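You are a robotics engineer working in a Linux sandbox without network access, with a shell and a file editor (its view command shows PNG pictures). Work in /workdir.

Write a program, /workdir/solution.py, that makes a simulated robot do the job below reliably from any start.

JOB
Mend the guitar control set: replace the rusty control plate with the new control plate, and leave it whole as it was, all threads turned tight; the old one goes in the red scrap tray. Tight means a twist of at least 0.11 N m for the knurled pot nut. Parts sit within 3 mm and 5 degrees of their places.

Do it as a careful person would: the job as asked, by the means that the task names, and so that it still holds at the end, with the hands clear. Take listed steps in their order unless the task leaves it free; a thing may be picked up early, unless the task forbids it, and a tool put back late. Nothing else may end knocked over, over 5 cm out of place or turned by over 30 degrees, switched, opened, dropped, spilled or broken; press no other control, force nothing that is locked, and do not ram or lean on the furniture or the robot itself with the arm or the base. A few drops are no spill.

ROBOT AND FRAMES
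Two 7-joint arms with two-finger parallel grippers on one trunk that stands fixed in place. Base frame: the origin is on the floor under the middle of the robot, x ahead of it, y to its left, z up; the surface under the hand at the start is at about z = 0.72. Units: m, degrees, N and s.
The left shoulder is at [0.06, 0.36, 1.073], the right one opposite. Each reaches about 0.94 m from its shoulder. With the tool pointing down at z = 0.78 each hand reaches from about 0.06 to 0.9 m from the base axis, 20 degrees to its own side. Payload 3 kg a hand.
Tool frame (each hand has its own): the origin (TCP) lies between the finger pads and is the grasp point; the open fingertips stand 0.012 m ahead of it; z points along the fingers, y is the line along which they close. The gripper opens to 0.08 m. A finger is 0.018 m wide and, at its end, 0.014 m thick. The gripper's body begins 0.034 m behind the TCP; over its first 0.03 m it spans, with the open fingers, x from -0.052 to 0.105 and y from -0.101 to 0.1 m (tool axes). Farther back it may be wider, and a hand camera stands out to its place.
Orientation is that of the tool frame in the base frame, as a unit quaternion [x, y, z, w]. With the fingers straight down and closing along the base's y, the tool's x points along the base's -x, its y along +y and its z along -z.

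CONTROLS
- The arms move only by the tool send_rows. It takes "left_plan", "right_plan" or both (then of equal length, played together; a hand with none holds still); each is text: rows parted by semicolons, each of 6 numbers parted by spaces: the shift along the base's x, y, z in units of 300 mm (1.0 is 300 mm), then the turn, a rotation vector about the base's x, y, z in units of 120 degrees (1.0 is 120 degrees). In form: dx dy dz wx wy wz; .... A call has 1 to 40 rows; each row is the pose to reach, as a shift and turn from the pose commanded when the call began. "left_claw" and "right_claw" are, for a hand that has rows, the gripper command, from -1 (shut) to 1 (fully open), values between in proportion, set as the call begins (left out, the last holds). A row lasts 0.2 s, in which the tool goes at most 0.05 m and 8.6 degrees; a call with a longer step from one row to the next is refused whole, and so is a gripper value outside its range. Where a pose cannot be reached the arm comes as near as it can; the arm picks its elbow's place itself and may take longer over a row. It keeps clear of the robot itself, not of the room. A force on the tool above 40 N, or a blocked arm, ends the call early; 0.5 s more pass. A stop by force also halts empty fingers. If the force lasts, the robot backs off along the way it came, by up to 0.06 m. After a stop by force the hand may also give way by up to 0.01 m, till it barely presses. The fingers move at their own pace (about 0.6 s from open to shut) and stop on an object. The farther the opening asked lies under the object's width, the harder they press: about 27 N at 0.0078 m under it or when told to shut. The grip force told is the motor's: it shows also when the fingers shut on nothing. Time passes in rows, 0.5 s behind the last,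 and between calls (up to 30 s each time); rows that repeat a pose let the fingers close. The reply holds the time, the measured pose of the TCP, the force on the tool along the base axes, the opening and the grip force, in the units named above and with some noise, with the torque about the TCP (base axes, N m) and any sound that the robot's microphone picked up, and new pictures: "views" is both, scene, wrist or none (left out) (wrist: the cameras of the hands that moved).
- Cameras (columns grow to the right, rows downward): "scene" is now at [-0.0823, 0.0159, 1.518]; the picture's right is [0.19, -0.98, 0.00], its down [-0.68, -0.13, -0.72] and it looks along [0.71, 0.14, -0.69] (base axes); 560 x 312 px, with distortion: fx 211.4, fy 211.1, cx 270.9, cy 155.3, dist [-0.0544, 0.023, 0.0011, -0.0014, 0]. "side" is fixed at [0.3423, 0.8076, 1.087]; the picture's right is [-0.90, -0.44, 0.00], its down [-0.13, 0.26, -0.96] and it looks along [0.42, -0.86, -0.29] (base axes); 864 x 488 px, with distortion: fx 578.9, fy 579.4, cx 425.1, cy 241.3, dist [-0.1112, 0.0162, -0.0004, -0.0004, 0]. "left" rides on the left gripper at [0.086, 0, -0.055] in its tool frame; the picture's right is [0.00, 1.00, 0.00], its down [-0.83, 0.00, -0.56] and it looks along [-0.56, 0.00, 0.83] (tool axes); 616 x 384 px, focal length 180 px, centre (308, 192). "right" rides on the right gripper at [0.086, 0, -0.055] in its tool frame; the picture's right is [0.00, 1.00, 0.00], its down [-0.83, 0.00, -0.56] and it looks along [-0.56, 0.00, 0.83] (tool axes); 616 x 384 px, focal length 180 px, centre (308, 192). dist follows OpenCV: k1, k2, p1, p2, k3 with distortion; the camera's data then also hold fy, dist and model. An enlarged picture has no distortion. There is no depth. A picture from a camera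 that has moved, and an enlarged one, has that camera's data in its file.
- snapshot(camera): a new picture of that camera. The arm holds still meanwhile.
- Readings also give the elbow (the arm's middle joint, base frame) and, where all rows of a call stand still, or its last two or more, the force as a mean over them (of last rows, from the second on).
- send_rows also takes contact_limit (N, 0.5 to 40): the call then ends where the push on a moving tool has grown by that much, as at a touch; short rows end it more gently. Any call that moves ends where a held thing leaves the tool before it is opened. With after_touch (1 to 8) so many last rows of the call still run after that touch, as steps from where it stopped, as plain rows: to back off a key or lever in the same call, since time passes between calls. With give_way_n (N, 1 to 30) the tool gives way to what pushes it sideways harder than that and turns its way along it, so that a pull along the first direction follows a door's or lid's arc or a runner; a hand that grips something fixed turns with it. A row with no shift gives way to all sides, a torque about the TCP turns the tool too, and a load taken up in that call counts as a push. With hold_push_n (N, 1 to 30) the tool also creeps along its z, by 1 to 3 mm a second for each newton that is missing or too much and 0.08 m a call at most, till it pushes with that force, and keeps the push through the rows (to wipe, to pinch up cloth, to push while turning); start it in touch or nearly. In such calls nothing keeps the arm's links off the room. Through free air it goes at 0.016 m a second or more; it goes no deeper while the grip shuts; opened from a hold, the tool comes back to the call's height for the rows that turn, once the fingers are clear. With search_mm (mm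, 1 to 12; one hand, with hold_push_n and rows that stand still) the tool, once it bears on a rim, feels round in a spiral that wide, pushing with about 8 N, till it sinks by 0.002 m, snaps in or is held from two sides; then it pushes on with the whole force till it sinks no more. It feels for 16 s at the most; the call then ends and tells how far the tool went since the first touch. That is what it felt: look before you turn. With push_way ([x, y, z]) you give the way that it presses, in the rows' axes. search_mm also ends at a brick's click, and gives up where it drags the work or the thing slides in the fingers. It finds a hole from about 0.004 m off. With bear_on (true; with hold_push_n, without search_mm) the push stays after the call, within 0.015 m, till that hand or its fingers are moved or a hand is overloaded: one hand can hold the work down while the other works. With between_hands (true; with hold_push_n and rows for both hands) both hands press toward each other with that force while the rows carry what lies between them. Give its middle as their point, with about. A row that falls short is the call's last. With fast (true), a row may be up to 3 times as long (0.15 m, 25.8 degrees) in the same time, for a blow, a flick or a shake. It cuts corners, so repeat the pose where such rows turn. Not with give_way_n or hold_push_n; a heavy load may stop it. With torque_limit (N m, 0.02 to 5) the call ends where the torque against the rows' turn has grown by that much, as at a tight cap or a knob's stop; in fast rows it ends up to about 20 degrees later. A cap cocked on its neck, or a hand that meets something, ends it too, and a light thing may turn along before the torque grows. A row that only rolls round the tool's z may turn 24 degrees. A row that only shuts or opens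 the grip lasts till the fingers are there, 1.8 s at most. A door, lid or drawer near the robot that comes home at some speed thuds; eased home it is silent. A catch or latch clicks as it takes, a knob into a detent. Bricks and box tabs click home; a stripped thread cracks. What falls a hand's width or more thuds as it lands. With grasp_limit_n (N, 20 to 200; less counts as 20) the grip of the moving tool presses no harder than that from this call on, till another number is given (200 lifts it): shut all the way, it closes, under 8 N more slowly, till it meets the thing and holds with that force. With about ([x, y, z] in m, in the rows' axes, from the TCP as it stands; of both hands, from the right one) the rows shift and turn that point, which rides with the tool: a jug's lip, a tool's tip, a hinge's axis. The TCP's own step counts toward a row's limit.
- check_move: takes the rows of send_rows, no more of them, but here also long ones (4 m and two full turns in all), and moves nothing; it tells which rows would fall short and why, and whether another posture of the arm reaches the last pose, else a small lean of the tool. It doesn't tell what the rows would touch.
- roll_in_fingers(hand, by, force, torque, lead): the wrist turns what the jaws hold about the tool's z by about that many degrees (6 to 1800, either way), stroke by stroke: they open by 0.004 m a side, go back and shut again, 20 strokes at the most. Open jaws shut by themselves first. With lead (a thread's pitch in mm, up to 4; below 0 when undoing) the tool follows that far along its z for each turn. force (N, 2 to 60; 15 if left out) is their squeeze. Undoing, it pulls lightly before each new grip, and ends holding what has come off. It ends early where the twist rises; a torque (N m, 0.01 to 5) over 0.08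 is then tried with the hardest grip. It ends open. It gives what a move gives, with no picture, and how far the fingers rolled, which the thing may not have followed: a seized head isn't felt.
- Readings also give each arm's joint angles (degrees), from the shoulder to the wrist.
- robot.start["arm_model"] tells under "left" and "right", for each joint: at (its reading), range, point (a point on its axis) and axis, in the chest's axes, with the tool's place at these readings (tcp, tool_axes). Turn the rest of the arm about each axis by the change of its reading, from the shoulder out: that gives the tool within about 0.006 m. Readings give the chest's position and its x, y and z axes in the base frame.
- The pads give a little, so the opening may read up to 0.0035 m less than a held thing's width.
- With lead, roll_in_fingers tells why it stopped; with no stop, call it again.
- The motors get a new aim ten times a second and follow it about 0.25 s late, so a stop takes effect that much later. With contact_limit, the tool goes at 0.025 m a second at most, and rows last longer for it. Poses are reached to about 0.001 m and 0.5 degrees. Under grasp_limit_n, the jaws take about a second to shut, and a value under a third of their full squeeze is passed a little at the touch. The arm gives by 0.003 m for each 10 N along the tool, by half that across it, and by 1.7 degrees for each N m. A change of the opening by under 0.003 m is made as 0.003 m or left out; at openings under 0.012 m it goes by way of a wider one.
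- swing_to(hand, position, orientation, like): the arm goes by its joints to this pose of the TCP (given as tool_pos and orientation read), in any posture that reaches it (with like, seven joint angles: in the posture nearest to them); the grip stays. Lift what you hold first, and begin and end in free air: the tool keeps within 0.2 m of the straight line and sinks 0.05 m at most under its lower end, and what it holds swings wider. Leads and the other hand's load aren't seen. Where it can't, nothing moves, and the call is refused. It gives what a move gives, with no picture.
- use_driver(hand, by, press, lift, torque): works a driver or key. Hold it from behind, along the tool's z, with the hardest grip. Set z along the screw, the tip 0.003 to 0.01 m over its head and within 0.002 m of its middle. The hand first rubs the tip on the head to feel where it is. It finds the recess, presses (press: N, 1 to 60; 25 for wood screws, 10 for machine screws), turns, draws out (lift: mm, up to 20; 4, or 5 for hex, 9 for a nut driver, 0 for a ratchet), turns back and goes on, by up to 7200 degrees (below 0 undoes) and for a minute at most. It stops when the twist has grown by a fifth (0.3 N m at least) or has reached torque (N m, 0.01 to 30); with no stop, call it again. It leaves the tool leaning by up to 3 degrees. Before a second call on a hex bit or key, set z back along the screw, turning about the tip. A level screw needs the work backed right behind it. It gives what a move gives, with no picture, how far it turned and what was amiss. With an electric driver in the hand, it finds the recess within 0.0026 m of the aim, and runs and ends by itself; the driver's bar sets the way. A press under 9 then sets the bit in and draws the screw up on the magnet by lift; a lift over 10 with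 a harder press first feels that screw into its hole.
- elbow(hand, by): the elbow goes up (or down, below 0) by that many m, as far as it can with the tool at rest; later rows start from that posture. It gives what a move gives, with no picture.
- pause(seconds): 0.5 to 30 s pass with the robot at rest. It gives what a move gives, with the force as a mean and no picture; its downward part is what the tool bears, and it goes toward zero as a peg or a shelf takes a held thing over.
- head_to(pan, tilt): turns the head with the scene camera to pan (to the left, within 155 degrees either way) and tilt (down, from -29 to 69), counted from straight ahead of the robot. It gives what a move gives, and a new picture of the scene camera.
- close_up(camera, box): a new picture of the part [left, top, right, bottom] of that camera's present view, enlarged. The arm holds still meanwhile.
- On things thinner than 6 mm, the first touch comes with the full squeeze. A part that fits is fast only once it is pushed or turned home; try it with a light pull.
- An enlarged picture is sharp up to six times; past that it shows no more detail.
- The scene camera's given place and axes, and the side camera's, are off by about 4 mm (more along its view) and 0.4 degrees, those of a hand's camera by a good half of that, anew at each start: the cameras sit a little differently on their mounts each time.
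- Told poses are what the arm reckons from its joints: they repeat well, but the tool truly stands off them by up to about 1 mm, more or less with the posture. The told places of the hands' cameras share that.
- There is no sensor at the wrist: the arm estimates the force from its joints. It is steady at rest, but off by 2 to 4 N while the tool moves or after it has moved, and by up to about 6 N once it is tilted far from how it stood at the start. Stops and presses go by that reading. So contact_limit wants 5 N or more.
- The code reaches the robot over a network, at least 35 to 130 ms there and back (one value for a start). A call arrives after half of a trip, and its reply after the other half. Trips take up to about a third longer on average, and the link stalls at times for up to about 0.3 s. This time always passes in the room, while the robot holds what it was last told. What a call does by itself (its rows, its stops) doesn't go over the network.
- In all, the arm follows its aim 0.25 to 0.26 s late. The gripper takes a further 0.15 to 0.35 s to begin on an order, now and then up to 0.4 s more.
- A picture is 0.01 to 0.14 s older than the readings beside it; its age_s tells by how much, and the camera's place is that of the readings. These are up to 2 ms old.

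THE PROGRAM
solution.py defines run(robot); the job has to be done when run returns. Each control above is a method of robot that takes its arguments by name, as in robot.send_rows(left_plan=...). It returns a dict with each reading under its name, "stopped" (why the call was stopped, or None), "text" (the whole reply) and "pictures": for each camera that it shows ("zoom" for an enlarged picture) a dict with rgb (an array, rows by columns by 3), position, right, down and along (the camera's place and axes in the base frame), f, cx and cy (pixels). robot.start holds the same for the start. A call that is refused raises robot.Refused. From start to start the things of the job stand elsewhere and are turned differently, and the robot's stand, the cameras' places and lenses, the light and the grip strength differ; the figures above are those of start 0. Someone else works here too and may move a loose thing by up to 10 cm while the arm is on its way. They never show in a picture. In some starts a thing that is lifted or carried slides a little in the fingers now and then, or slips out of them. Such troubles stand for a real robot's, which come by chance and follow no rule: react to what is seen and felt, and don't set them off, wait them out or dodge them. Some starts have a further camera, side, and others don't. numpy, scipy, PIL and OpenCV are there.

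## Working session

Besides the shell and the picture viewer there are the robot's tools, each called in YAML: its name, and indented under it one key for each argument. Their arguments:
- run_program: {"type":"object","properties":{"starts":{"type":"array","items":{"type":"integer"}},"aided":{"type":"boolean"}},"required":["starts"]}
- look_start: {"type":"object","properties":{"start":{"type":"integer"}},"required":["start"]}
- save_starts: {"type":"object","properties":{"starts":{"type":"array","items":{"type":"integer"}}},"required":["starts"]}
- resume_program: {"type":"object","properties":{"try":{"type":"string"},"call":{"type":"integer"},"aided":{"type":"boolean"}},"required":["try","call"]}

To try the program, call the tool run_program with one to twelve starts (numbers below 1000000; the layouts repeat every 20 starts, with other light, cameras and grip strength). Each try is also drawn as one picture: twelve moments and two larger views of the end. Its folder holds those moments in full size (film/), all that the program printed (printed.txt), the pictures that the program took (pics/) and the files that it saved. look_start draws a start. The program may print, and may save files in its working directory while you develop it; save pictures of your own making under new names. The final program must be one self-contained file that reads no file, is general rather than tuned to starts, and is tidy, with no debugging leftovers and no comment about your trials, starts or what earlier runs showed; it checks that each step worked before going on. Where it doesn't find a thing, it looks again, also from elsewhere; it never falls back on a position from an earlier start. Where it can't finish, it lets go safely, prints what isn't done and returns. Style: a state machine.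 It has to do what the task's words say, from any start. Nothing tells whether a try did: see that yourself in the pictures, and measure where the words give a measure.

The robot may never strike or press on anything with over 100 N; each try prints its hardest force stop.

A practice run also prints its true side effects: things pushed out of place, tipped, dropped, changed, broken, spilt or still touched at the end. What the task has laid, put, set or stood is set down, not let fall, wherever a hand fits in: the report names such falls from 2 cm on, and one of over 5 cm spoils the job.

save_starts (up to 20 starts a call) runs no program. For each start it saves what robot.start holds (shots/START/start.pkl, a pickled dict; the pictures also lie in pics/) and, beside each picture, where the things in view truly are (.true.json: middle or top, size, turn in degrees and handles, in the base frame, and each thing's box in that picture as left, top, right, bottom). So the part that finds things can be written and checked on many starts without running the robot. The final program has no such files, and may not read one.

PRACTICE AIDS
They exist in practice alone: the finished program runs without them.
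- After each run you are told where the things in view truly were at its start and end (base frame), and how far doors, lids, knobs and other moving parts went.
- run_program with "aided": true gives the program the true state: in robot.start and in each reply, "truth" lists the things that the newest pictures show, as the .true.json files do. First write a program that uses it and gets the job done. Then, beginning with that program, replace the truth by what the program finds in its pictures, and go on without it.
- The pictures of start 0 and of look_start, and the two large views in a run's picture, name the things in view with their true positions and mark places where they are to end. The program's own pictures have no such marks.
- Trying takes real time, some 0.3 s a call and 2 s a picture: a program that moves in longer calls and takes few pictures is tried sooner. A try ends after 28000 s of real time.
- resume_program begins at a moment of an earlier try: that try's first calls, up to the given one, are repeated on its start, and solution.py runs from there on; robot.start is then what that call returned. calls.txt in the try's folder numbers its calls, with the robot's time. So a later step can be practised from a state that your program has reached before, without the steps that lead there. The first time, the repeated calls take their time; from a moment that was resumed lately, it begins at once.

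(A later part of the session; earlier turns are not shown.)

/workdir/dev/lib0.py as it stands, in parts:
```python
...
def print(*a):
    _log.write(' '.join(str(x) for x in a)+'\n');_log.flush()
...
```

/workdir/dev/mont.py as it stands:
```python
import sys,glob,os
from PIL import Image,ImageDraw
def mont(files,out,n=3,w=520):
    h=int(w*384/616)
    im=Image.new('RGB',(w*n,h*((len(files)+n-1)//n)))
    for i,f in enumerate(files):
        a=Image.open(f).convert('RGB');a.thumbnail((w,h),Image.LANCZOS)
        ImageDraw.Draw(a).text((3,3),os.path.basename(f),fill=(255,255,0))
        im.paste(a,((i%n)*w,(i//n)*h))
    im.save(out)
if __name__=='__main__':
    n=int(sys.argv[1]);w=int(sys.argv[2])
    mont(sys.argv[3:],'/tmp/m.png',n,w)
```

run_program:
  starts: [5,13,17]
  aided: true

```text
start 5: the program ran to its end; ended at 83 s after 60 calls; force stops 0; side effects: none; picture: runs/013_start5/film.png
truly, at the start (base frame, m): new control plate middle [0.545, 0.215, 0.739], turned -90.0 degrees; knurled pot nut middle [0.585, 0.016, 0.775], turned -90.0 degrees; knurled control knob middle [0.585, 0.016, 0.79], turned -90.0 degrees; knurled pot nut middle [0.585, -0.038, 0.775], turned -90.0 degrees; knurled control knob middle [0.585, -0.038, 0.79], turned -90.0 degrees; rusty control plate middle [0.585, 0.02, 0.771], turned -90.0 degrees; scrap tray top [0.595, -0.18, 0.733], turned -90.0 degrees; repair leaflet middle [0.834, 0.041, 0.853], turned -90.0 degrees; red scrap tray middle [0.595, -0.18, 0.74], turned -90.0 degrees; harness holder middle [0.585, 0.02, 0.761], turned -90.0 degrees; repair parts board middle [0.595, 0.02, 0.729], turned -90.0 degrees; blue flannel middle [0.73, -0.401, 0.737], its own corners [[0.7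, -0.328, 0.721], [0.656, -0.429, 0.722], [0.753, -0.497, 0.727], [0.804, -0.321, 0.723]], 30% lying open; red tape gun middle [0.93, 0.446, 0.749], turned -90.0 degrees
truly, at the end (base frame, m): new control plate middle [0.545, 0.215, 0.739], turned -90.0 degrees; knurled pot nut middle [0.585, 0.016, 0.775], turned -90.0 degrees; knurled control knob middle [0.585, 0.016, 0.79], turned -90.0 degrees; knurled pot nut middle [0.585, -0.038, 0.775], turned -90.0 degrees; knurled control knob middle [0.585, -0.038, 0.79], turned -90.0 degrees; rusty control plate middle [0.585, 0.02, 0.771], turned -90.0 degrees; scrap tray top [0.595, -0.18, 0.733], turned -90.0 degrees; blue flannel middle [0.73, -0.401, 0.737], its own corners [[0.7, -0.328, 0.721], [0.656, -0.429, 0.722], [0.753, -0.497, 0.727], [0.804, -0.321, 0.723]], 30% lying open; red scrap tray middle [0.595, -0.18, 0.74], turned -90.0 degrees

start 13: the program ran to its end; ended at 79 s after 60 calls; force stops 0; side effects: none; picture: runs/013_start13/film.png
truly, at the start (base frame, m): new control plate middle [0.645, 0.265, 0.739], turned -90.0 degrees; knurled pot nut middle [0.685, 0.066, 0.775], turned -90.0 degrees; knurled control knob middle [0.685, 0.066, 0.79], turned -90.0 degrees; knurled pot nut middle [0.685, 0.012, 0.775], turned -90.0 degrees; knurled control knob middle [0.685, 0.012, 0.79], turned -90.0 degrees; rusty control plate middle [0.685, 0.07, 0.771], turned -90.0 degrees; scrap tray top [0.695, -0.13, 0.733], turned -90.0 degrees; red scrap tray middle [0.695, -0.13, 0.74], turned -90.0 degrees; harness holder middle [0.685, 0.07, 0.761], turned -90.0 degrees; blue flannel middle [0.83, -0.351, 0.737], its own corners [[0.8, -0.278, 0.721], [0.756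, -0.379, 0.722], [0.853, -0.447, 0.727], [0.904, -0.271, 0.723]], 30% lying open; repair parts board middle [0.695, 0.07, 0.729], turned -90.0 degrees
truly, at the end (base frame, m): new control plate middle [0.645, 0.265, 0.739], turned -90.0 degrees; knurled pot nut middle [0.685, 0.066, 0.775], turned -90.0 degrees; knurled control knob middle [0.685, 0.066, 0.79], turned -90.0 degrees; knurled pot nut middle [0.685, 0.012, 0.775], turned -90.0 degrees; knurled control knob middle [0.685, 0.012, 0.79], turned -90.0 degrees; rusty control plate middle [0.685, 0.07, 0.771], turned -90.0 degrees; scrap tray top [0.695, -0.13, 0.733], turned -90.0 degrees

start 17: the program ran to its end; ended at 83 s after 60 calls; force stops 0; side effects: none; picture: runs/013_start17/film.png
truly, at the start (base frame, m): new control plate middle [0.545, 0.215, 0.739], turned -90.0 degrees; knurled pot nut middle [0.585, 0.016, 0.775], turned -90.0 degrees; knurled control knob middle [0.585, 0.016, 0.79], turned -90.0 degrees; knurled pot nut middle [0.585, -0.038, 0.775], turned -90.0 degrees; knurled control knob middle [0.585, -0.038, 0.79], turned -90.0 degrees; rusty control plate middle [0.585, 0.02, 0.771], turned -90.0 degrees; scrap tray top [0.595, -0.18, 0.733], turned -90.0 degrees; red scrap tray middle [0.595, -0.18, 0.74], turned -90.0 degrees; harness holder middle [0.585, 0.02, 0.761], turned -90.0 degrees; blue flannel middle [0.73, -0.401, 0.737], its own corners [[0.7, -0.328, 0.721], [0.656, -0.429, 0.722], [0.753, -0.497, 0.727], [0.804, -0.321, 0.723]], 30% lying open; repair parts board middle [0.595, 0.02, 0.729], turned -90.0 degrees; repair leaflet middle [0.841, -0.041, 0.853], turned -93.0 degrees
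truly, at the end (base frame, m): new control plate middle [0.545, 0.215, 0.739], turned -90.0 degrees; knurled pot nut middle [0.585, 0.016, 0.775], turned -90.0 degrees; knurled control knob middle [0.585, 0.016, 0.79], turned -90.0 degrees; knurled pot nut middle [0.585, -0.038, 0.775], turned -90.0 degrees; knurled control knob middle [0.585, -0.038, 0.79], turned -90.0 degrees; rusty control plate middle [0.585, 0.02, 0.771], turned -90.0 degrees; scrap tray top [0.595, -0.18, 0.733], turned -90.0 degrees; blue flannel middle [0.73, -0.401, 0.737], its own corners [[0.7, -0.328, 0.721], [0.656, -0.429, 0.722], [0.753, -0.497, 0.727], [0.804, -0.321, 0.723]], 30% lying open; red scrap tray middle [0.595, -0.18, 0.74], turned -90.0 degrees
```

```bash
cd /workdir; d=$(ls -d runs/* | tail -1); ls -d runs/* | tail -3; grep -A1 '^\[go' $d/log.txt | grep -v '^\[g' | head -8;  python3 dev/mont.py 4 400 $(ls $d/pics/*.png | tail -25 | sed -n '1p;3p;4p;9p;11p;12p;13p;15p;20p;23p;24p;25p')
```

```text
runs/013_start13
runs/013_start17
runs/013_start5
--
[20.0, 34.1, 17.2, 104.4, -13.9, 43.6, 44.6]
[21.0, 37.8, 16.0, 104.1, -15.1, 40.2, 45.4]
[33.6, 34.8, 2.5, 104.7, -2.1, 40.4, 107.2]
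[23.2, 24.8, 16.1, 114.2, -10.2, 42.3, 45.5]
[8.6, 39.5, 29.9, 103.4, -26.8, 44.5, -37.4]
[-3.9, 43.6, 44.9, 102.7, -38.9, 50.5, -110.7]
[10.4, 38.3, 31.6, 99.0, -24.8, 50.0, -37.2]
```

View /tmp/m.png

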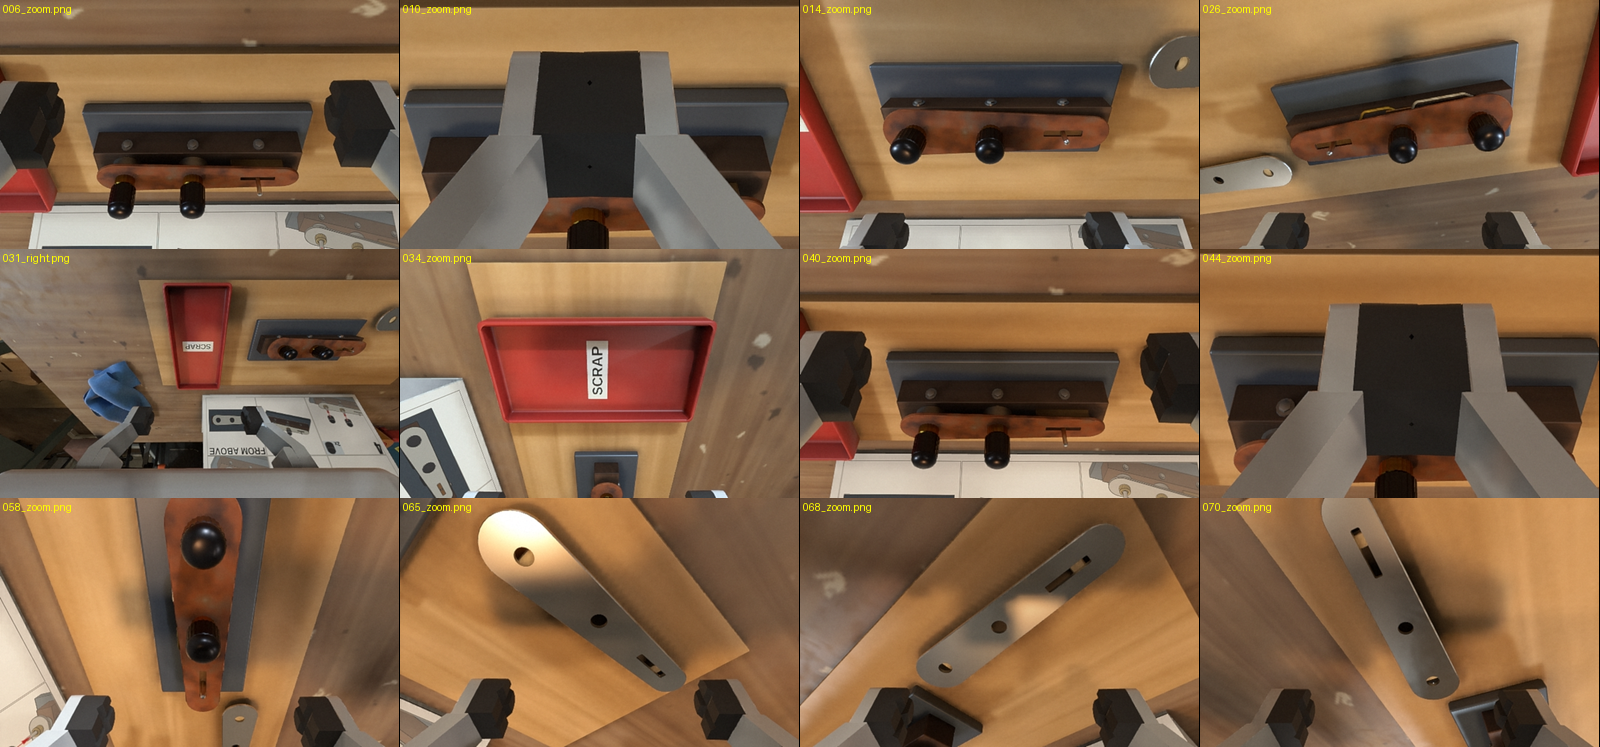

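```bash
cd /workdir; grep -A1 '^\[go' runs/013_start5/log.txt | tail -n +28 | sed 's/F=.*stop/stop/' | cut -c1-260 | head -12
cat > dev/vis0.py <<'E'
import numpy as np, cv2
from scipy.spatial.transform import Rotation as Rot

class View:
    def __init__(self, pic, eye, axes):
        self.rgb = np.ascontiguousarray(pic['rgb'][..., :3])
        self.f, self.c = pic['f'], np.array([pic['cx'], pic['cy']]) - 0.5
        self.eye, self.axes = np.array(eye, float), np.array(axes, float)
        self.smooth = cv2.GaussianBlur(self.rgb.astype(np.float32), (0, 0), 0.8)
    def project(self, points):
        q = (points - self.eye) @ self.axes.T
        return self.f * q[..., :2] / np.maximum(q[..., 2:], 1e-3) + self.c
    def sample(self, uv):
        uv = uv.astype(np.float32)
        return cv2.remap(self.smooth, uv[..., 0], uv[..., 1], cv2.INTER_LINEAR, borderMode=cv2.BORDER_REPLICATE)
    def inside(self, uv, m=3):
        h, w = self.rgb.shape[:2]
        return (uv[..., 0] > m) & (uv[..., 0] < w-1-m) & (uv[..., 1] > m) & (uv[..., 1] < h-1-m)

def trace(view, parts, spacing=4.0):
    """parts: (kind, vertices); returns index pairs, weights along them, and normals"""
    cover = np.zeros(view.rgb.shape[:2], np.uint8); out = []; base = 0
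    for kind, V in parts:
        uv = view.project(V)
        if kind in ('solid', 'cover'):
            order = cv2.convexHull(uv.astype(np.float32), returnPoints=False)[:, 0]; chain = np.r_[order, order[0]]
        elif kind == 'loop': chain = np.r_[np.arange(len(V)), 0]
        else: chain = np.arange(len(V))
        if kind != 'cover':
            seg = np.diff(uv[chain], axis=0); L = np.linalg.norm(seg, axis=1) + 1e-9; S = np.r_[0, np.cumsum(L)]
            s = np.arange(min(spacing, S[-1])/2, min(S[-1], 8000), spacing); k = np.clip(np.searchsorted(S, s) - 1, 0, len(L)-1)
            t = (s - S[k]) / L[k]; at = uv[chain[k]] + seg[k] * t[:, None]
            ok = view.inside(at); px = at[ok].round().astype(int); ok[ok] = cover[px[:, 1], px[:, 0]] == 0
            n = np.c_[seg[k, 1], -seg[k, 0]] / L[k, None]
            out.append(np.c_[chain[k] + base, chain[k+1] + base, t, n, np.full(len(t),len(out))][ok])
        if kind in ('solid', 'cover'):
            poly = np.clip(uv[order], -5000, 5000).round().astype(np.int32)
            cv2.fillConvexPoly(cover, poly, 1); cv2.polylines(cover, [poly], True, 1, 4)
        base += len(V)
    return np.vstack(out)
def spots(view, parts, T):
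    V = np.vstack([v for _, v in parts]); uv = view.project(V)
    return uv[T[:, 0].astype(int)] * (1 - T[:, 2:3]) + uv[T[:, 1].astype(int)] * T[:, 2:3]
def edges(view, at, n, reach):
    d = np.arange(-reach - 1.5, reach + 1.6, 0.5)
    P = view.sample(at[:, None] + n[:, None] * d[None, :, None])
    G = P[:, 4:] - P[:, :-4]; d = d[2:-2]
    raw = np.linalg.norm(G, axis=2)
    rel = raw / (np.linalg.norm(P[:, 2:-2], axis=2) + 60)
    peak = (raw[:, 1:-1] >= raw[:, :-2]) & (raw[:, 1:-1] > raw[:, 2:])
    sc = np.minimum(rel[:, 1:-1], 0.25) ** .7 * peak * np.exp(-0.5 * (d[1:-1] / (0.7 * reach)) ** 2)
    k = sc.argmax(1) + 1; i = np.arange(len(k))
    a, b, c = raw[i, k-1], raw[i, k], raw[i, k+1]
    off = d[k] + 0.25 * (a - c) / np.minimum(a - 2*b + c, -1e-6)
    return off, np.clip(rel[i, k] / 0.12, 0, 1) * (sc[i, k-1] > 0)
def refine(views, model, x, sig, reaches=(10, 6, 4, 3, 2, 2), setcam=None):
    x = np.array(x, float); x0 = x.copy(); sig = np.array(sig, float); free = np.flatnonzero(sig)
    for reach in reaches:
        def parts(x):
            if setcam: setcam(x)
            return [model(x, v) for v in views]
        Ps = parts(x); Ts = [trace(v, p) for v, p in zip(views, Ps)]
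        ats = [spots(v, p, T) for v, p, T in zip(views, Ps, Ts)]
        E = [edges(v, a, T[:, 3:5], reach) for v, a, T in zip(views, ats, Ts)]
        off = np.concatenate([e[0] for e in E]); w = np.concatenate([e[1] for e in E])
        J = []
        for i in free:
            y = x.copy(); y[i] += sig[i]*1e-3; Q = parts(y)
            J.append(np.concatenate([((spots(v, p, T) - a) * T[:, 3:5]).sum(1) for v, p, T, a in zip(views, Q, Ts, ats)]) / 1e-3)
        J = np.array(J).T; step = np.zeros(len(free)); pri = (x - x0)[free] / sig[free]
        for c in (reach/2, reach/3, reach/4, reach/4):
            r = off - J @ step; W = w / (1 + (r / max(c, 0.6)) ** 2) ** 2 / 4
            step = np.linalg.solve(J.T @ (J * W[:, None]) + np.eye(len(free)), J.T @ (W * off) - pri)
        x[free] += step * sig[free]
    if setcam: setcam(x)
    return x, float(np.mean(w * (abs(r) < 1.2)))
def draw(view, parts, s=1):
    im = cv2.resize(view.rgb, None, fx=s, fy=s, interpolation=cv2.INTER_CUBIC).copy()
    for u in spots(view, parts, trace(view, parts)):
        cv2.circle(im, tuple(int(round(((a+.5)*s-.5)*8)) for a in u), 5, (0, 255, 0), -1, cv2.LINE_AA, 3)
    return im
def ring(r, z, u=0.0, n=32, a0=0, a1=360):
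    a = np.radians(np.linspace(a0, a1, n, endpoint=(a1-a0 < 360)))
    return np.c_[u + r*np.cos(a), r*np.sin(a), np.full(n, z)]
def box(l, w, z0, z1, b=0):
    return np.array([[sx*(l/2-i), sy*(w/2-j), z] for sx in (-1, 1) for sy in (-1, 1) for z, I in ((z0, ((b, 0), (0, b))), (z1-b, ((b, 0), (0, b))), (z1, ((b, b),))) for i, j in I])
def put(parts, x):
    R = Rot.from_euler('z', x[3]).as_matrix()
    return [(k, V @ R.T + x[:3]) for k, V in parts]
MOUNT = np.array([0.086, 0, -0.055]); LOOK = np.array([[0, 1, 0], [-0.8268, 0, -0.5625], [-0.5625, 0, 0.8268]])
E
cat > dev/data.py <<'E'
import pickle,glob,cv2,numpy as np
def load(d):
    M=pickle.load(open(d+'/meta.pkl','rb'));F=[f for f in sorted(glob.glob(d+'/pics/*.png'),key=lambda s:int(s.split('/')[-1].split('_')[0])) if '/000_' not in f]
    assert len(M)==len(F),(len(M),len(F))
    for m,f in zip(M,F): m['rgb']=cv2.imread(f)[...,::-1].copy();m['file']=f
    return M
def sheet(ims,n,out='/tmp/m.png'):
    h=max(i.shape[0] for i in ims);w=max(i.shape[1] for i in ims)
    S=np.zeros((h*((len(ims)+n-1)//n),w*n,3),np.uint8)
    for k,i in enumerate(ims): S[k//n*h:k//n*h+i.shape[0],k%n*w:k%n*w+i.shape[1]]=i
    cv2.imwrite(out,S[...,::-1])
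E
cat > dev/g1.py <<'E'
from vis0 import *;from data import *
import sys
np.set_printoptions(precision=2,suppress=True,linewidth=170)
G0=np.array([19,62,13,-68, 190,80,9,1.5, 9.8,7,13,3, -62,-38,2.5])
def knob(u,z,r,r2,h1,r3):
    a=np.radians([0,25,50,70,90])
    return np.vstack([ring(r,z,u),ring(r,z+h1,u)]+[ring(r3+(r-r3)*np.cos(t),z+h1+(20-h1)*np.sin(t),u) for t in a])
def plate(g,z): return np.vstack([ring(g[0],z+d,g[1],48) for d in(0,2)]+[ring(g[2],z+d,g[3],48) for d in(0,2)])
def model(x,v):
    g=x[10:]
    P=[('solid',knob(4,51,*g[8:12])),('solid',knob(58,51,*g[8:12])),('loop',np.array([[g[12],-g[14],43],[g[13],-g[14],43],[g[13],g[14],43],[g[12],g[14],43]])),('solid',plate(g,41)),('cover',box(170,32,9,30)),('solid',box(g[4],g[5],0,g[6],g[7]))]
    return put([(k,V/1000) for k,V in P],x[:4])
ims=[];res={}
for s in (5,13,17):
  M=load(f'../runs/013_start{s}')
  for h in('right','left'):
    S=[m for m in M if m['hand']==h and m['tag']=='set'];V=[View(m,[0,0,0],np.eye(3)) for m in S]
    def setcam(x):
        for m,v in zip(S,V):
            R=Rot.from_quat(m['q']).as_matrix();v.eye=m['p']+R@(MOUNT+x[4:7]);v.axes=LOOK@Rot.from_rotvec(x[7:10]).as_matrix().T@R.T
    c=[t['centre'] for t in S[0]['truth'] if 'rusty' in t['name']][0]
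    x=np.r_[c[0],c[1],0.729,-np.pi/2,np.zeros(6),G0]
    x,q=refine(V,model,x,[.002,.002,.001,.01]+[.003]*3+[.005]*3+[0]*15,(14,12,10,8,6),setcam)
    x,q=refine(V,model,x,[.002,.002,.002,.01]+[.003]*3+[.005]*3+[.1,.1,2,2,.1,.1,2,1,1,0,2,2,2,2,1],(6,5,4,3,2,2,2),setcam)
    print(s,h,round(q,2),(x[:3]-[c[0],c[1],.729])*1000,np.degrees(x[3]).round(2),x[4:7]*1000,np.degrees(x[7:10]),'\n   ',x[10:])
    res[s,h]=x
    if s==5 and h=='right': ims=[draw(v,model(x,v)) for v in V[1:5]]
sheet(ims,2);pickle.dump(res,open('g1.pkl','wb'))
E
cd dev; python3 g1.py
```

```text
[go] t=59.8 p=[0.585  0.0199 0.84  ] rv=[  0.2   0.1 -69.9] stop=False []
[5.8, 35.8, 28.5, 109.3, -25.4, 41.3, -20.7]
[go] t=62.6 p=[0.5348 0.0202 0.8903] rv=[0. 0. 0.] stop=False []
[16.2, 21.6, 19.7, 119.9, -11.1, 40.2, 43.1]
[go] t=65.9 p=[0.585  0.0196 0.84  ] rv=[-0.1  0.3 89.7] stop=False []
[40.0, 31.9, -7.3, 110.2, 6.6, 38.3, 118.3]
[go] t=68.2 p=[0.5844 0.0199 0.8494] rv=[ -0.    0.3 126.5] stop=False ['left hand out of reach, approached as far as the arm can: row 6 (row 6: joint 7 at its end (1 is at the shoulder); short by 0.002 m and 7.0 degrees)']
[96.4, 87.7, -86.6, 104.5, 88.8, 86.2, 118.7]
[go] t=71.3 p=[0.5844 0.0498 0.869 ] rv=[-0.2  0.2 46.7] stop=False []
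[96.1, 80.3, -84.7, 108.3, 82.6, 82.2, 35.4]
[go] t=73.2 p=[0.5448 0.2153 0.7981] rv=[-0.2  0.2 46.7] stop=False []
[go] t=76.6 p=[0.5448 0.2147 0.8084] rv=[ -0.1   0.  -43.4] stop=False []
5 right 0.92 [-0.1  -0.36 -0.04] -89.79 [ 0.43  1.58 -1.52] [-0.16  0.39 -0.08] 
    [ 19.01  62.01  12.84 -67.98 190.01  79.91  10.26   1.02   9.69   7.    12.26   2.38 -62.27 -37.84   2.48]
5 left 0.83 [ 0.12 -0.16  0.51] -90.02 [-1.53 -1.33  1.04] [ 0.23  0.07 -0.06] 
    [ 18.96  62.02  12.96 -68.13 190.02  79.92  10.68   1.28   9.66   7.    12.12   2.69 -62.28 -37.9    2.55]
13 right 0.93 [ 0.55 -0.83  0.29] -89.89 [ 1.02 -0.64  0.45] [-0.03  0.22 -0.23] 
    [ 19.06  62.02  12.9  -68.42 190.01  79.92  10.31   0.88   9.73   7.    12.01   2.19 -62.57 -38.2    2.53]
13 left 0.89 [ 0.05 -0.32  0.16] -89.88 [-0.27 -1.85 -0.02] [ 0.    0.01 -0.08] 
    [ 18.93  62.02  12.77 -68.04 190.02  79.92  10.31   1.22   9.73   7.    12.     2.47 -62.18 -37.37   2.55]
17 right 0.9 [-0.62  0.35 -0.36] -89.89 [ 4.2  -1.71 -3.48] [0.03 0.17 0.04] 
    [ 19.01  62.    12.81 -67.94 190.01  79.93  10.2    1.19   9.7    7.    11.59   2.27 -62.17 -38.37   2.52]
17 left 0.81 [-0.17 -0.46  0.5 ] -90.19 [ 1.59  1.75 -0.46] [-0.   -0.07  0.4 ] 
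    [ 18.91  62.01  12.87 -68.12 190.03  79.89  10.49   1.36   9.69   7.    11.87   2.24 -62.29 -37.76   2.51]
```

View /tmp/m.png

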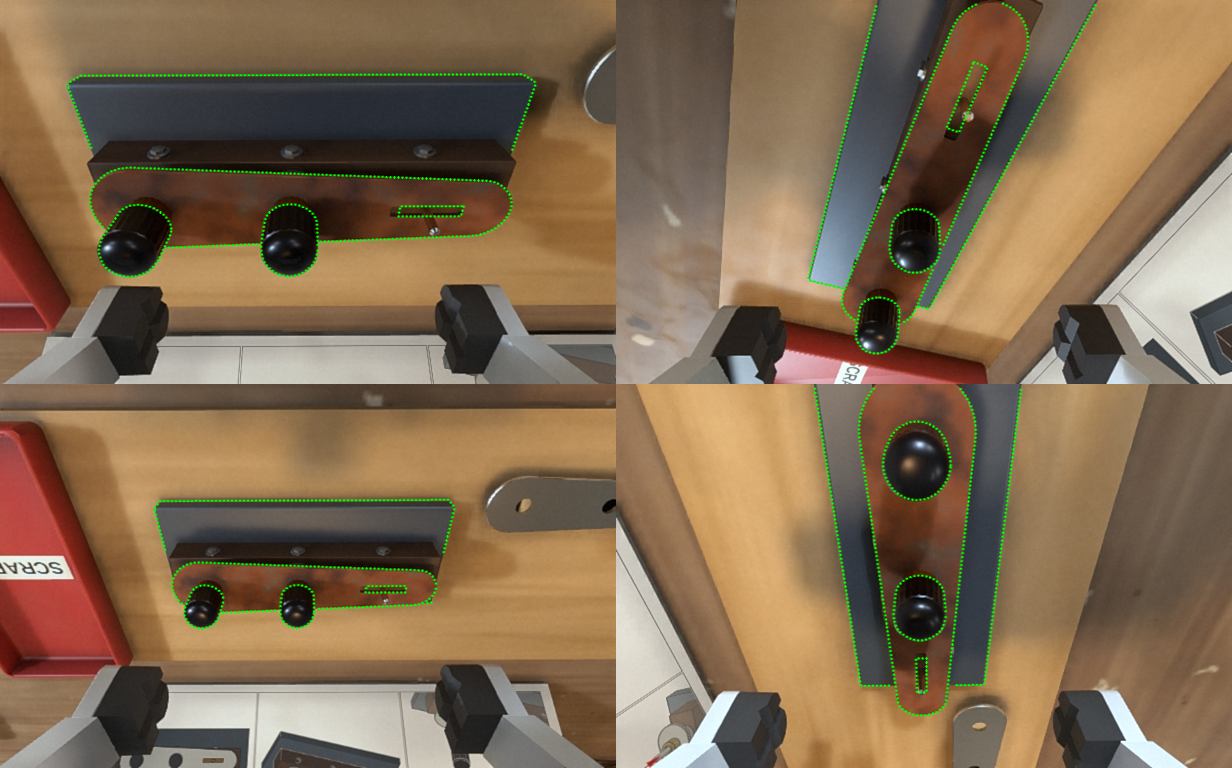

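```bash
cd /workdir/dev; cat > g2.py <<'E'
from vis0 import *;from data import *
np.set_printoptions(precision=2,suppress=True,linewidth=170)
res=pickle.load(open('g1.pkl','rb'))
M=load('../runs/013_start5');S=[m for m in M if m['hand']=='right' and m['tag']=='fing'];x=res[5,'right']
ims=[]
for m in (S[0],S[1],S[2]):
    v=View(m,MOUNT+x[4:7],LOOK@Rot.from_rotvec(x[7:10]).as_matrix().T)
    im=np.clip(255*(v.rgb/255.)**.7,0,255).astype(np.uint8)
    for s in(-1,1):
        for X in(-9,9):
            for Y in(0,9,14):
                for Z in (-9,12):
                    u=v.project(np.array([X,s*(m['w']*500+Y),Z])/1000);cv2.circle(im,tuple(u.round().astype(int)),2,(0,255,0) if X>0 else (255,0,0),-1)
    ims.append(im)
sheet(ims,3)
E
python3 g2.py
```

```text
(no output)
```

View /tmp/m.png

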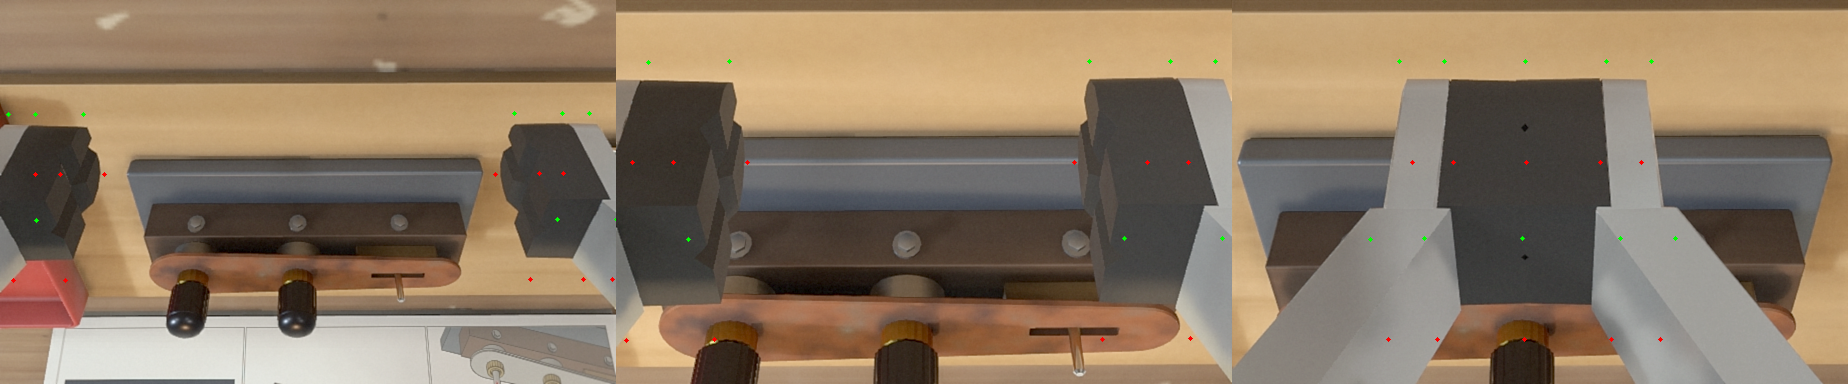

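```bash
cd /workdir/dev; cat > g2.py <<'E'
from vis0 import *;from data import *
np.set_printoptions(precision=2,suppress=True,linewidth=170)
res=pickle.load(open('g1.pkl','rb'))
def fing(w,g):
    a,b1,z2,b3,z0,b5,a4=g;P=[]
    for s in(-1,1):
        o=w*500
        for L in ([[a,o+b1,-4.5],[a,o+b1,9]],[[a,o+2.5,z2],[a,o+12,z2]],[[7.5,o+b3,z0],[-7.5,o+b3,z0]],[[-a4,o+2,z0],[-a4,o+7,z0]],[[a,o+b5,-4],[a,o+b5,8]]):
            P.append(('line',np.array(L)*[1,s,1]/1000))
    return P
G=np.array([8.7,8.9,10.2,7.7,-5.5,13.5,8.7]);sets=[];V=[]
for s in (5,13,17):
  M=load(f'../runs/013_start{s}')
  for h in('right','left'):
    S=[m for m in M if m['hand']==h and m['tag']=='fing'];x=res[s,h]
    vs=[View(m,MOUNT+x[4:7],LOOK@Rot.from_rotvec(x[7:10]).as_matrix().T) for m in S]
    for v,m in zip(vs,S):v.w=m['w'];v.k=len(sets);v.e0=v.eye.copy()
    sets.append(vs);V+=vs;print([m['w'] for m in S],end=' ')
def setcam(x):
    for v in V:v.eye=v.e0+x[7+3*v.k:10+3*v.k]/1000
x=np.r_[G,np.zeros(18)]
x,q=refine(V,lambda x,v:fing(v.w,x[:7]),x,[.01,1,1,1,1,1,1]+[.3]*18,(10,8,6,4,3,2,2),setcam)
print(q,x[:7]);print(x[7:].reshape(-1,3))
sheet([draw(v,fing(v.w,x[:7])) for v in sets[1][::2]+sets[3][:1]],3)
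g=x[:7]
for vs,key in zip(sets,res):
  for use in (vs[::2],vs[:1]):
    def setcam(x):
        for v in vs:v.eye=MOUNT+x[:3];v.axes=LOOK@Rot.from_rotvec(x[3:]).as_matrix().T
    x=np.r_[res[key][4:7]*.7,0,0,0]
    x,q=refine(use,lambda x,v:fing(v.w,g),x,[.003]*3+[.003]*3,(10,8,6,4,3,2,2),setcam)
    print(key,round(q,2),x[:3]*1000,np.degrees(x[3:]),'ref',res[key][4:7]*1000,np.degrees(res[key][7:10]))
E
python3 g2.py
```

```text
[0.0799, 0.04, 0.0] [0.0799, 0.04, 0.0] [0.0802, 0.0399, 0.0] [0.0802, 0.0399, 0.0] [0.08, 0.04, 0.0] [0.08, 0.04, 0.0] 0.6788412928581238 [ 8.7   8.35  9.6   6.74 -7.51 13.34  5.42]
[[-0.04 -0.07 -0.16]
 [ 0.02 -0.12  0.28]
 [-0.17  0.26  0.49]
 [ 0.12  0.1  -0.38]
 [-0.14 -0.   -0.21]
 [-0.11  0.22  0.21]]
(5, 'right') 0.84 [ 0.84  1.82 -1.14] [-0.13  0.    0.11] ref [ 0.43  1.58 -1.52] [-0.16  0.39 -0.08]
(5, 'right') 0.54 [-0.39  1.12 -0.32] [-0.02  0.01  0.01] ref [ 0.43  1.58 -1.52] [-0.16  0.39 -0.08]
(5, 'left') 0.85 [-1.55 -1.62  1.52] [ 0.11  0.   -0.11] ref [-1.53 -1.33  1.04] [ 0.23  0.07 -0.06]
(5, 'left') 0.57 [-1.75 -1.63  1.65] [ 0.11  0.   -0.07] ref [-1.53 -1.33  1.04] [ 0.23  0.07 -0.06]
(13, 'right') 0.85 [ 0.99 -0.04  1.32] [-0.01  0.01 -0.  ] ref [ 1.02 -0.64  0.45] [-0.03  0.22 -0.23]
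(13, 'right') 0.62 [ 1.03 -0.03  1.33] [-0.01  0.01  0.  ] ref [ 1.02 -0.64  0.45] [-0.03  0.22 -0.23]
(13, 'left') 0.86 [-0.1  -1.59 -0.42] [0.02 0.   0.02] ref [-0.27 -1.85 -0.02] [ 0.    0.01 -0.08]
(13, 'left') 0.58 [-0.94 -0.91  0.33] [-0.  0.  0.] ref [-0.27 -1.85 -0.02] [ 0.    0.01 -0.08]
(17, 'right') 0.8 [ 4.23 -1.84 -3.41] [-0.05  0.    0.01] ref [ 4.2  -1.71 -3.48] [0.03 0.17 0.04]
(17, 'right') 0.62 [ 3.49 -1.19 -2.77] [-0.05 -0.    0.03] ref [ 4.2  -1.71 -3.48] [0.03 0.17 0.04]
(17, 'left') 0.84 [ 1.42  1.5  -0.34] [-0.02 -0.    0.1 ] ref [ 1.59  1.75 -0.46] [-0.   -0.07  0.4 ]
(17, 'left') 0.6 [ 1.53  1.32 -0.35] [-0.03 -0.    0.03] ref [ 1.59  1.75 -0.46] [-0.   -0.07  0.4 ]
```

View /tmp/m.png

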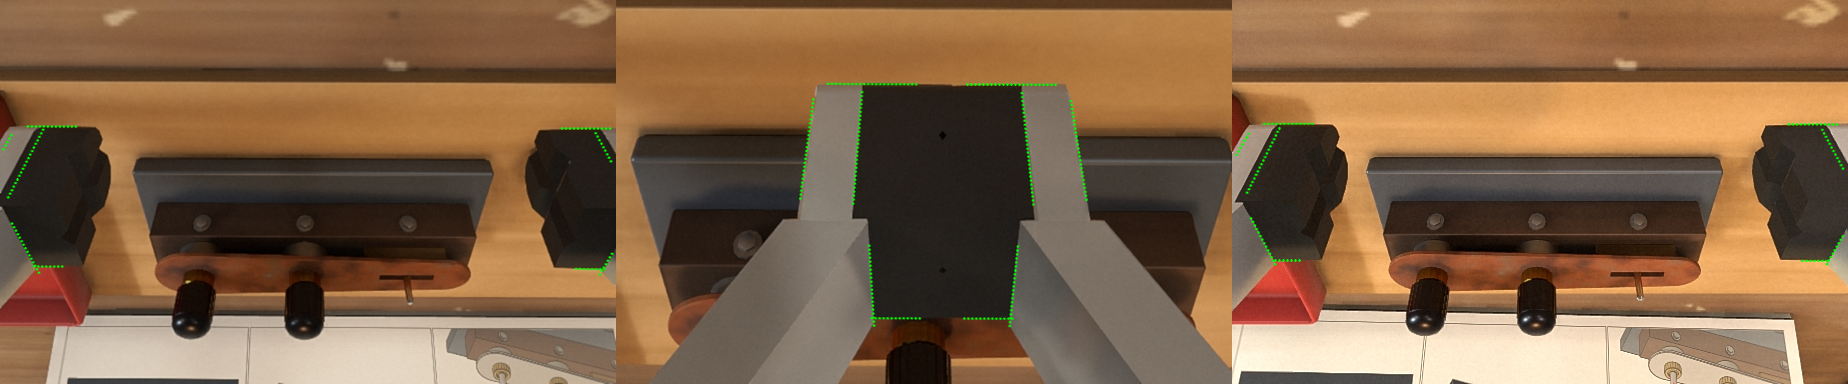

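```bash
cd /workdir/dev; python3 - <<'E'
s=open('g2.py').read()
s=s.replace("[.01,1,1,1,1,1,1]+[.3]*18,(10,8,6,4,3,2,2)","[0,1,1,1,1,1,0]+[.3]*18,(10,8,6,4,4,3,3,3,2,2,2,2)").replace("[7.5,o+b3,z0],[-7.5,o+b3,z0]","[7.5,o+b3,z0],[-6.5,o+b3,z0]")
s=s[:s.index("for vs,key")]+'''
exec(open('g1.py').read().split('ims=[]')[0])
GG=np.array([19,62,13,-68,190,80,10.2,1.1,9.7,7,12,2.4,-62.2,-34,2.5])
for vs,key in zip(sets,res):
    def setcam(x):
        for v in vs:v.eye=MOUNT+x[:3];v.axes=LOOK@Rot.from_rotvec(x[3:]).as_matrix().T
    x=np.r_[res[key][4:7]*.7,0,0,0]
    x,q=refine(vs,lambda x,v:fing(v.w,g),x,[.003]*3+[.003]*3,(10,8,6,4,3,3,2,2),setcam)
    print(key,round(q,2),x[:3]*1000,np.degrees(x[3:]))
    o=''
    for m in load(f'../runs/013_start{key[0]}'):
        if m['hand']!=key[1] or m['tag']!='set':continue
        R=Rot.from_quat(m['q']).as_matrix();v=View(m,m['p']+R@vs[0].eye,vs[0].axes@R.T)
        c=[t['centre'] for t in m['truth'] if 'rusty' in t['name']][0]
        y,q=refine([v],model,np.r_[c[0],c[1],0.729,-np.pi/2,np.zeros(6),GG],[.002,.002,.002,.01]+[0]*21)
        o+=str(np.round(np.r_[(y[:3]-[c[0],c[1],.729])*1000,np.degrees(y[3])+90],1))
    print('   ',o)
'''
open('g2.py','w').write(s)
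E
python3 g2.py
```

```text
[0.0799, 0.04, 0.0] [0.0799, 0.04, 0.0] [0.0802, 0.0399, 0.0] [0.0802, 0.0399, 0.0] [0.08, 0.04, 0.0] [0.08, 0.04, 0.0] 0.6440161466598511 [ 8.7   8.36  9.63  6.97 -5.78 13.34  8.7 ]
[[ 0.15 -0.05 -0.3 ]
 [ 0.06 -0.13  0.29]
 [-0.1   0.26  0.48]
 [ 0.13  0.08 -0.36]
 [-0.06 -0.02 -0.26]
 [-0.1   0.24  0.23]]
(5, 'right') 0.52 [-1.35  1.37  0.72] [-0.17 -0.    0.05]
    [ 2.8 -0.8 -2.   0. ][ 2.3 -0.8 -1.6  0. ][ 0.5 -3.2 -1.7  0.1][ 2.8 -0.8 -1.3 -0.2][ 0.4  2.2 -1.7  0.1][-2.9  0.6 -1.7  0.3][ 0.2  2.  -2.   0.1]
(5, 'left') 0.69 [-1.45 -1.59  1.45] [ 0.15  0.02 -0.1 ]
    [ 0.2 -0.   0.3 -0.1][ 0.  -0.   0.4 -0.1][ 0.1 -0.2  0.3  0. ][ 0.9 -0.1 -0.4 -0.1][ 0.2 -0.9  0.3  0. ][-0.4  0.1 -0.1 -0.1][ 0.2 -0.5 -0.   0.1]
(13, 'right') 0.66 [ 0.96 -0.02  1.38] [-0.02  0.02  0.02]
    [ 1.4 -1.  -0.9 -0.2][ 1.8 -1.5 -1.2 -0. ][ 0.8 -0.8  0.1 -0.1][ 2.2 -1.3 -1.4 -0.2][ 0.3 -0.6 -0.  -0.1][-0.3 -0.9 -0.7  0. ][ 0.2 -0.7 -0.  -0.1]
(13, 'left') 0.69 [-0.05 -1.62 -0.42] [ 0.   -0.01  0.02]
    [ 0.7 -0.5 -0.4  0. ][ 0.9 -0.8 -0.7  0. ][ 0.  -0.2  0.3 -0. ][ 1.4 -0.9 -1.2  0.1][ 0.  -0.7  0.7  0.1][-0.5 -0.3 -0.4 -0. ][ 0.2 -0.8 -0.4  0.1]
(17, 'right') 0.5 [ 2.72 -1.57 -2.11] [-0.03  0.    0.05]
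    [ 1.4  0.8 -1.8 -0. ][ 1.3  0.5 -1.5  0. ][ 0.2 -1.5 -1.7  0. ][ 1.7  0.6 -1.7 -0.1][-0.8  1.8 -1.4  0.1][-2.8  0.4 -1.7  0.2][-0.9  1.8 -1.5  0.1]
(17, 'left') 0.65 [ 1.48  1.46 -0.28] [-0.05 -0.03  0.07]
    [ 0.1 -0.1  0.   0.1][ 0.  -0.1  0.3  0.1][ 0.2 -0.2 -0.1  0.1][ 1.1 -0.2 -1.3  0.1][-1.1 -0.9  0.1  0. ][-0.5 -0.3 -0.2  0. ][ 0.  -0.5 -0.4  0.1]
```

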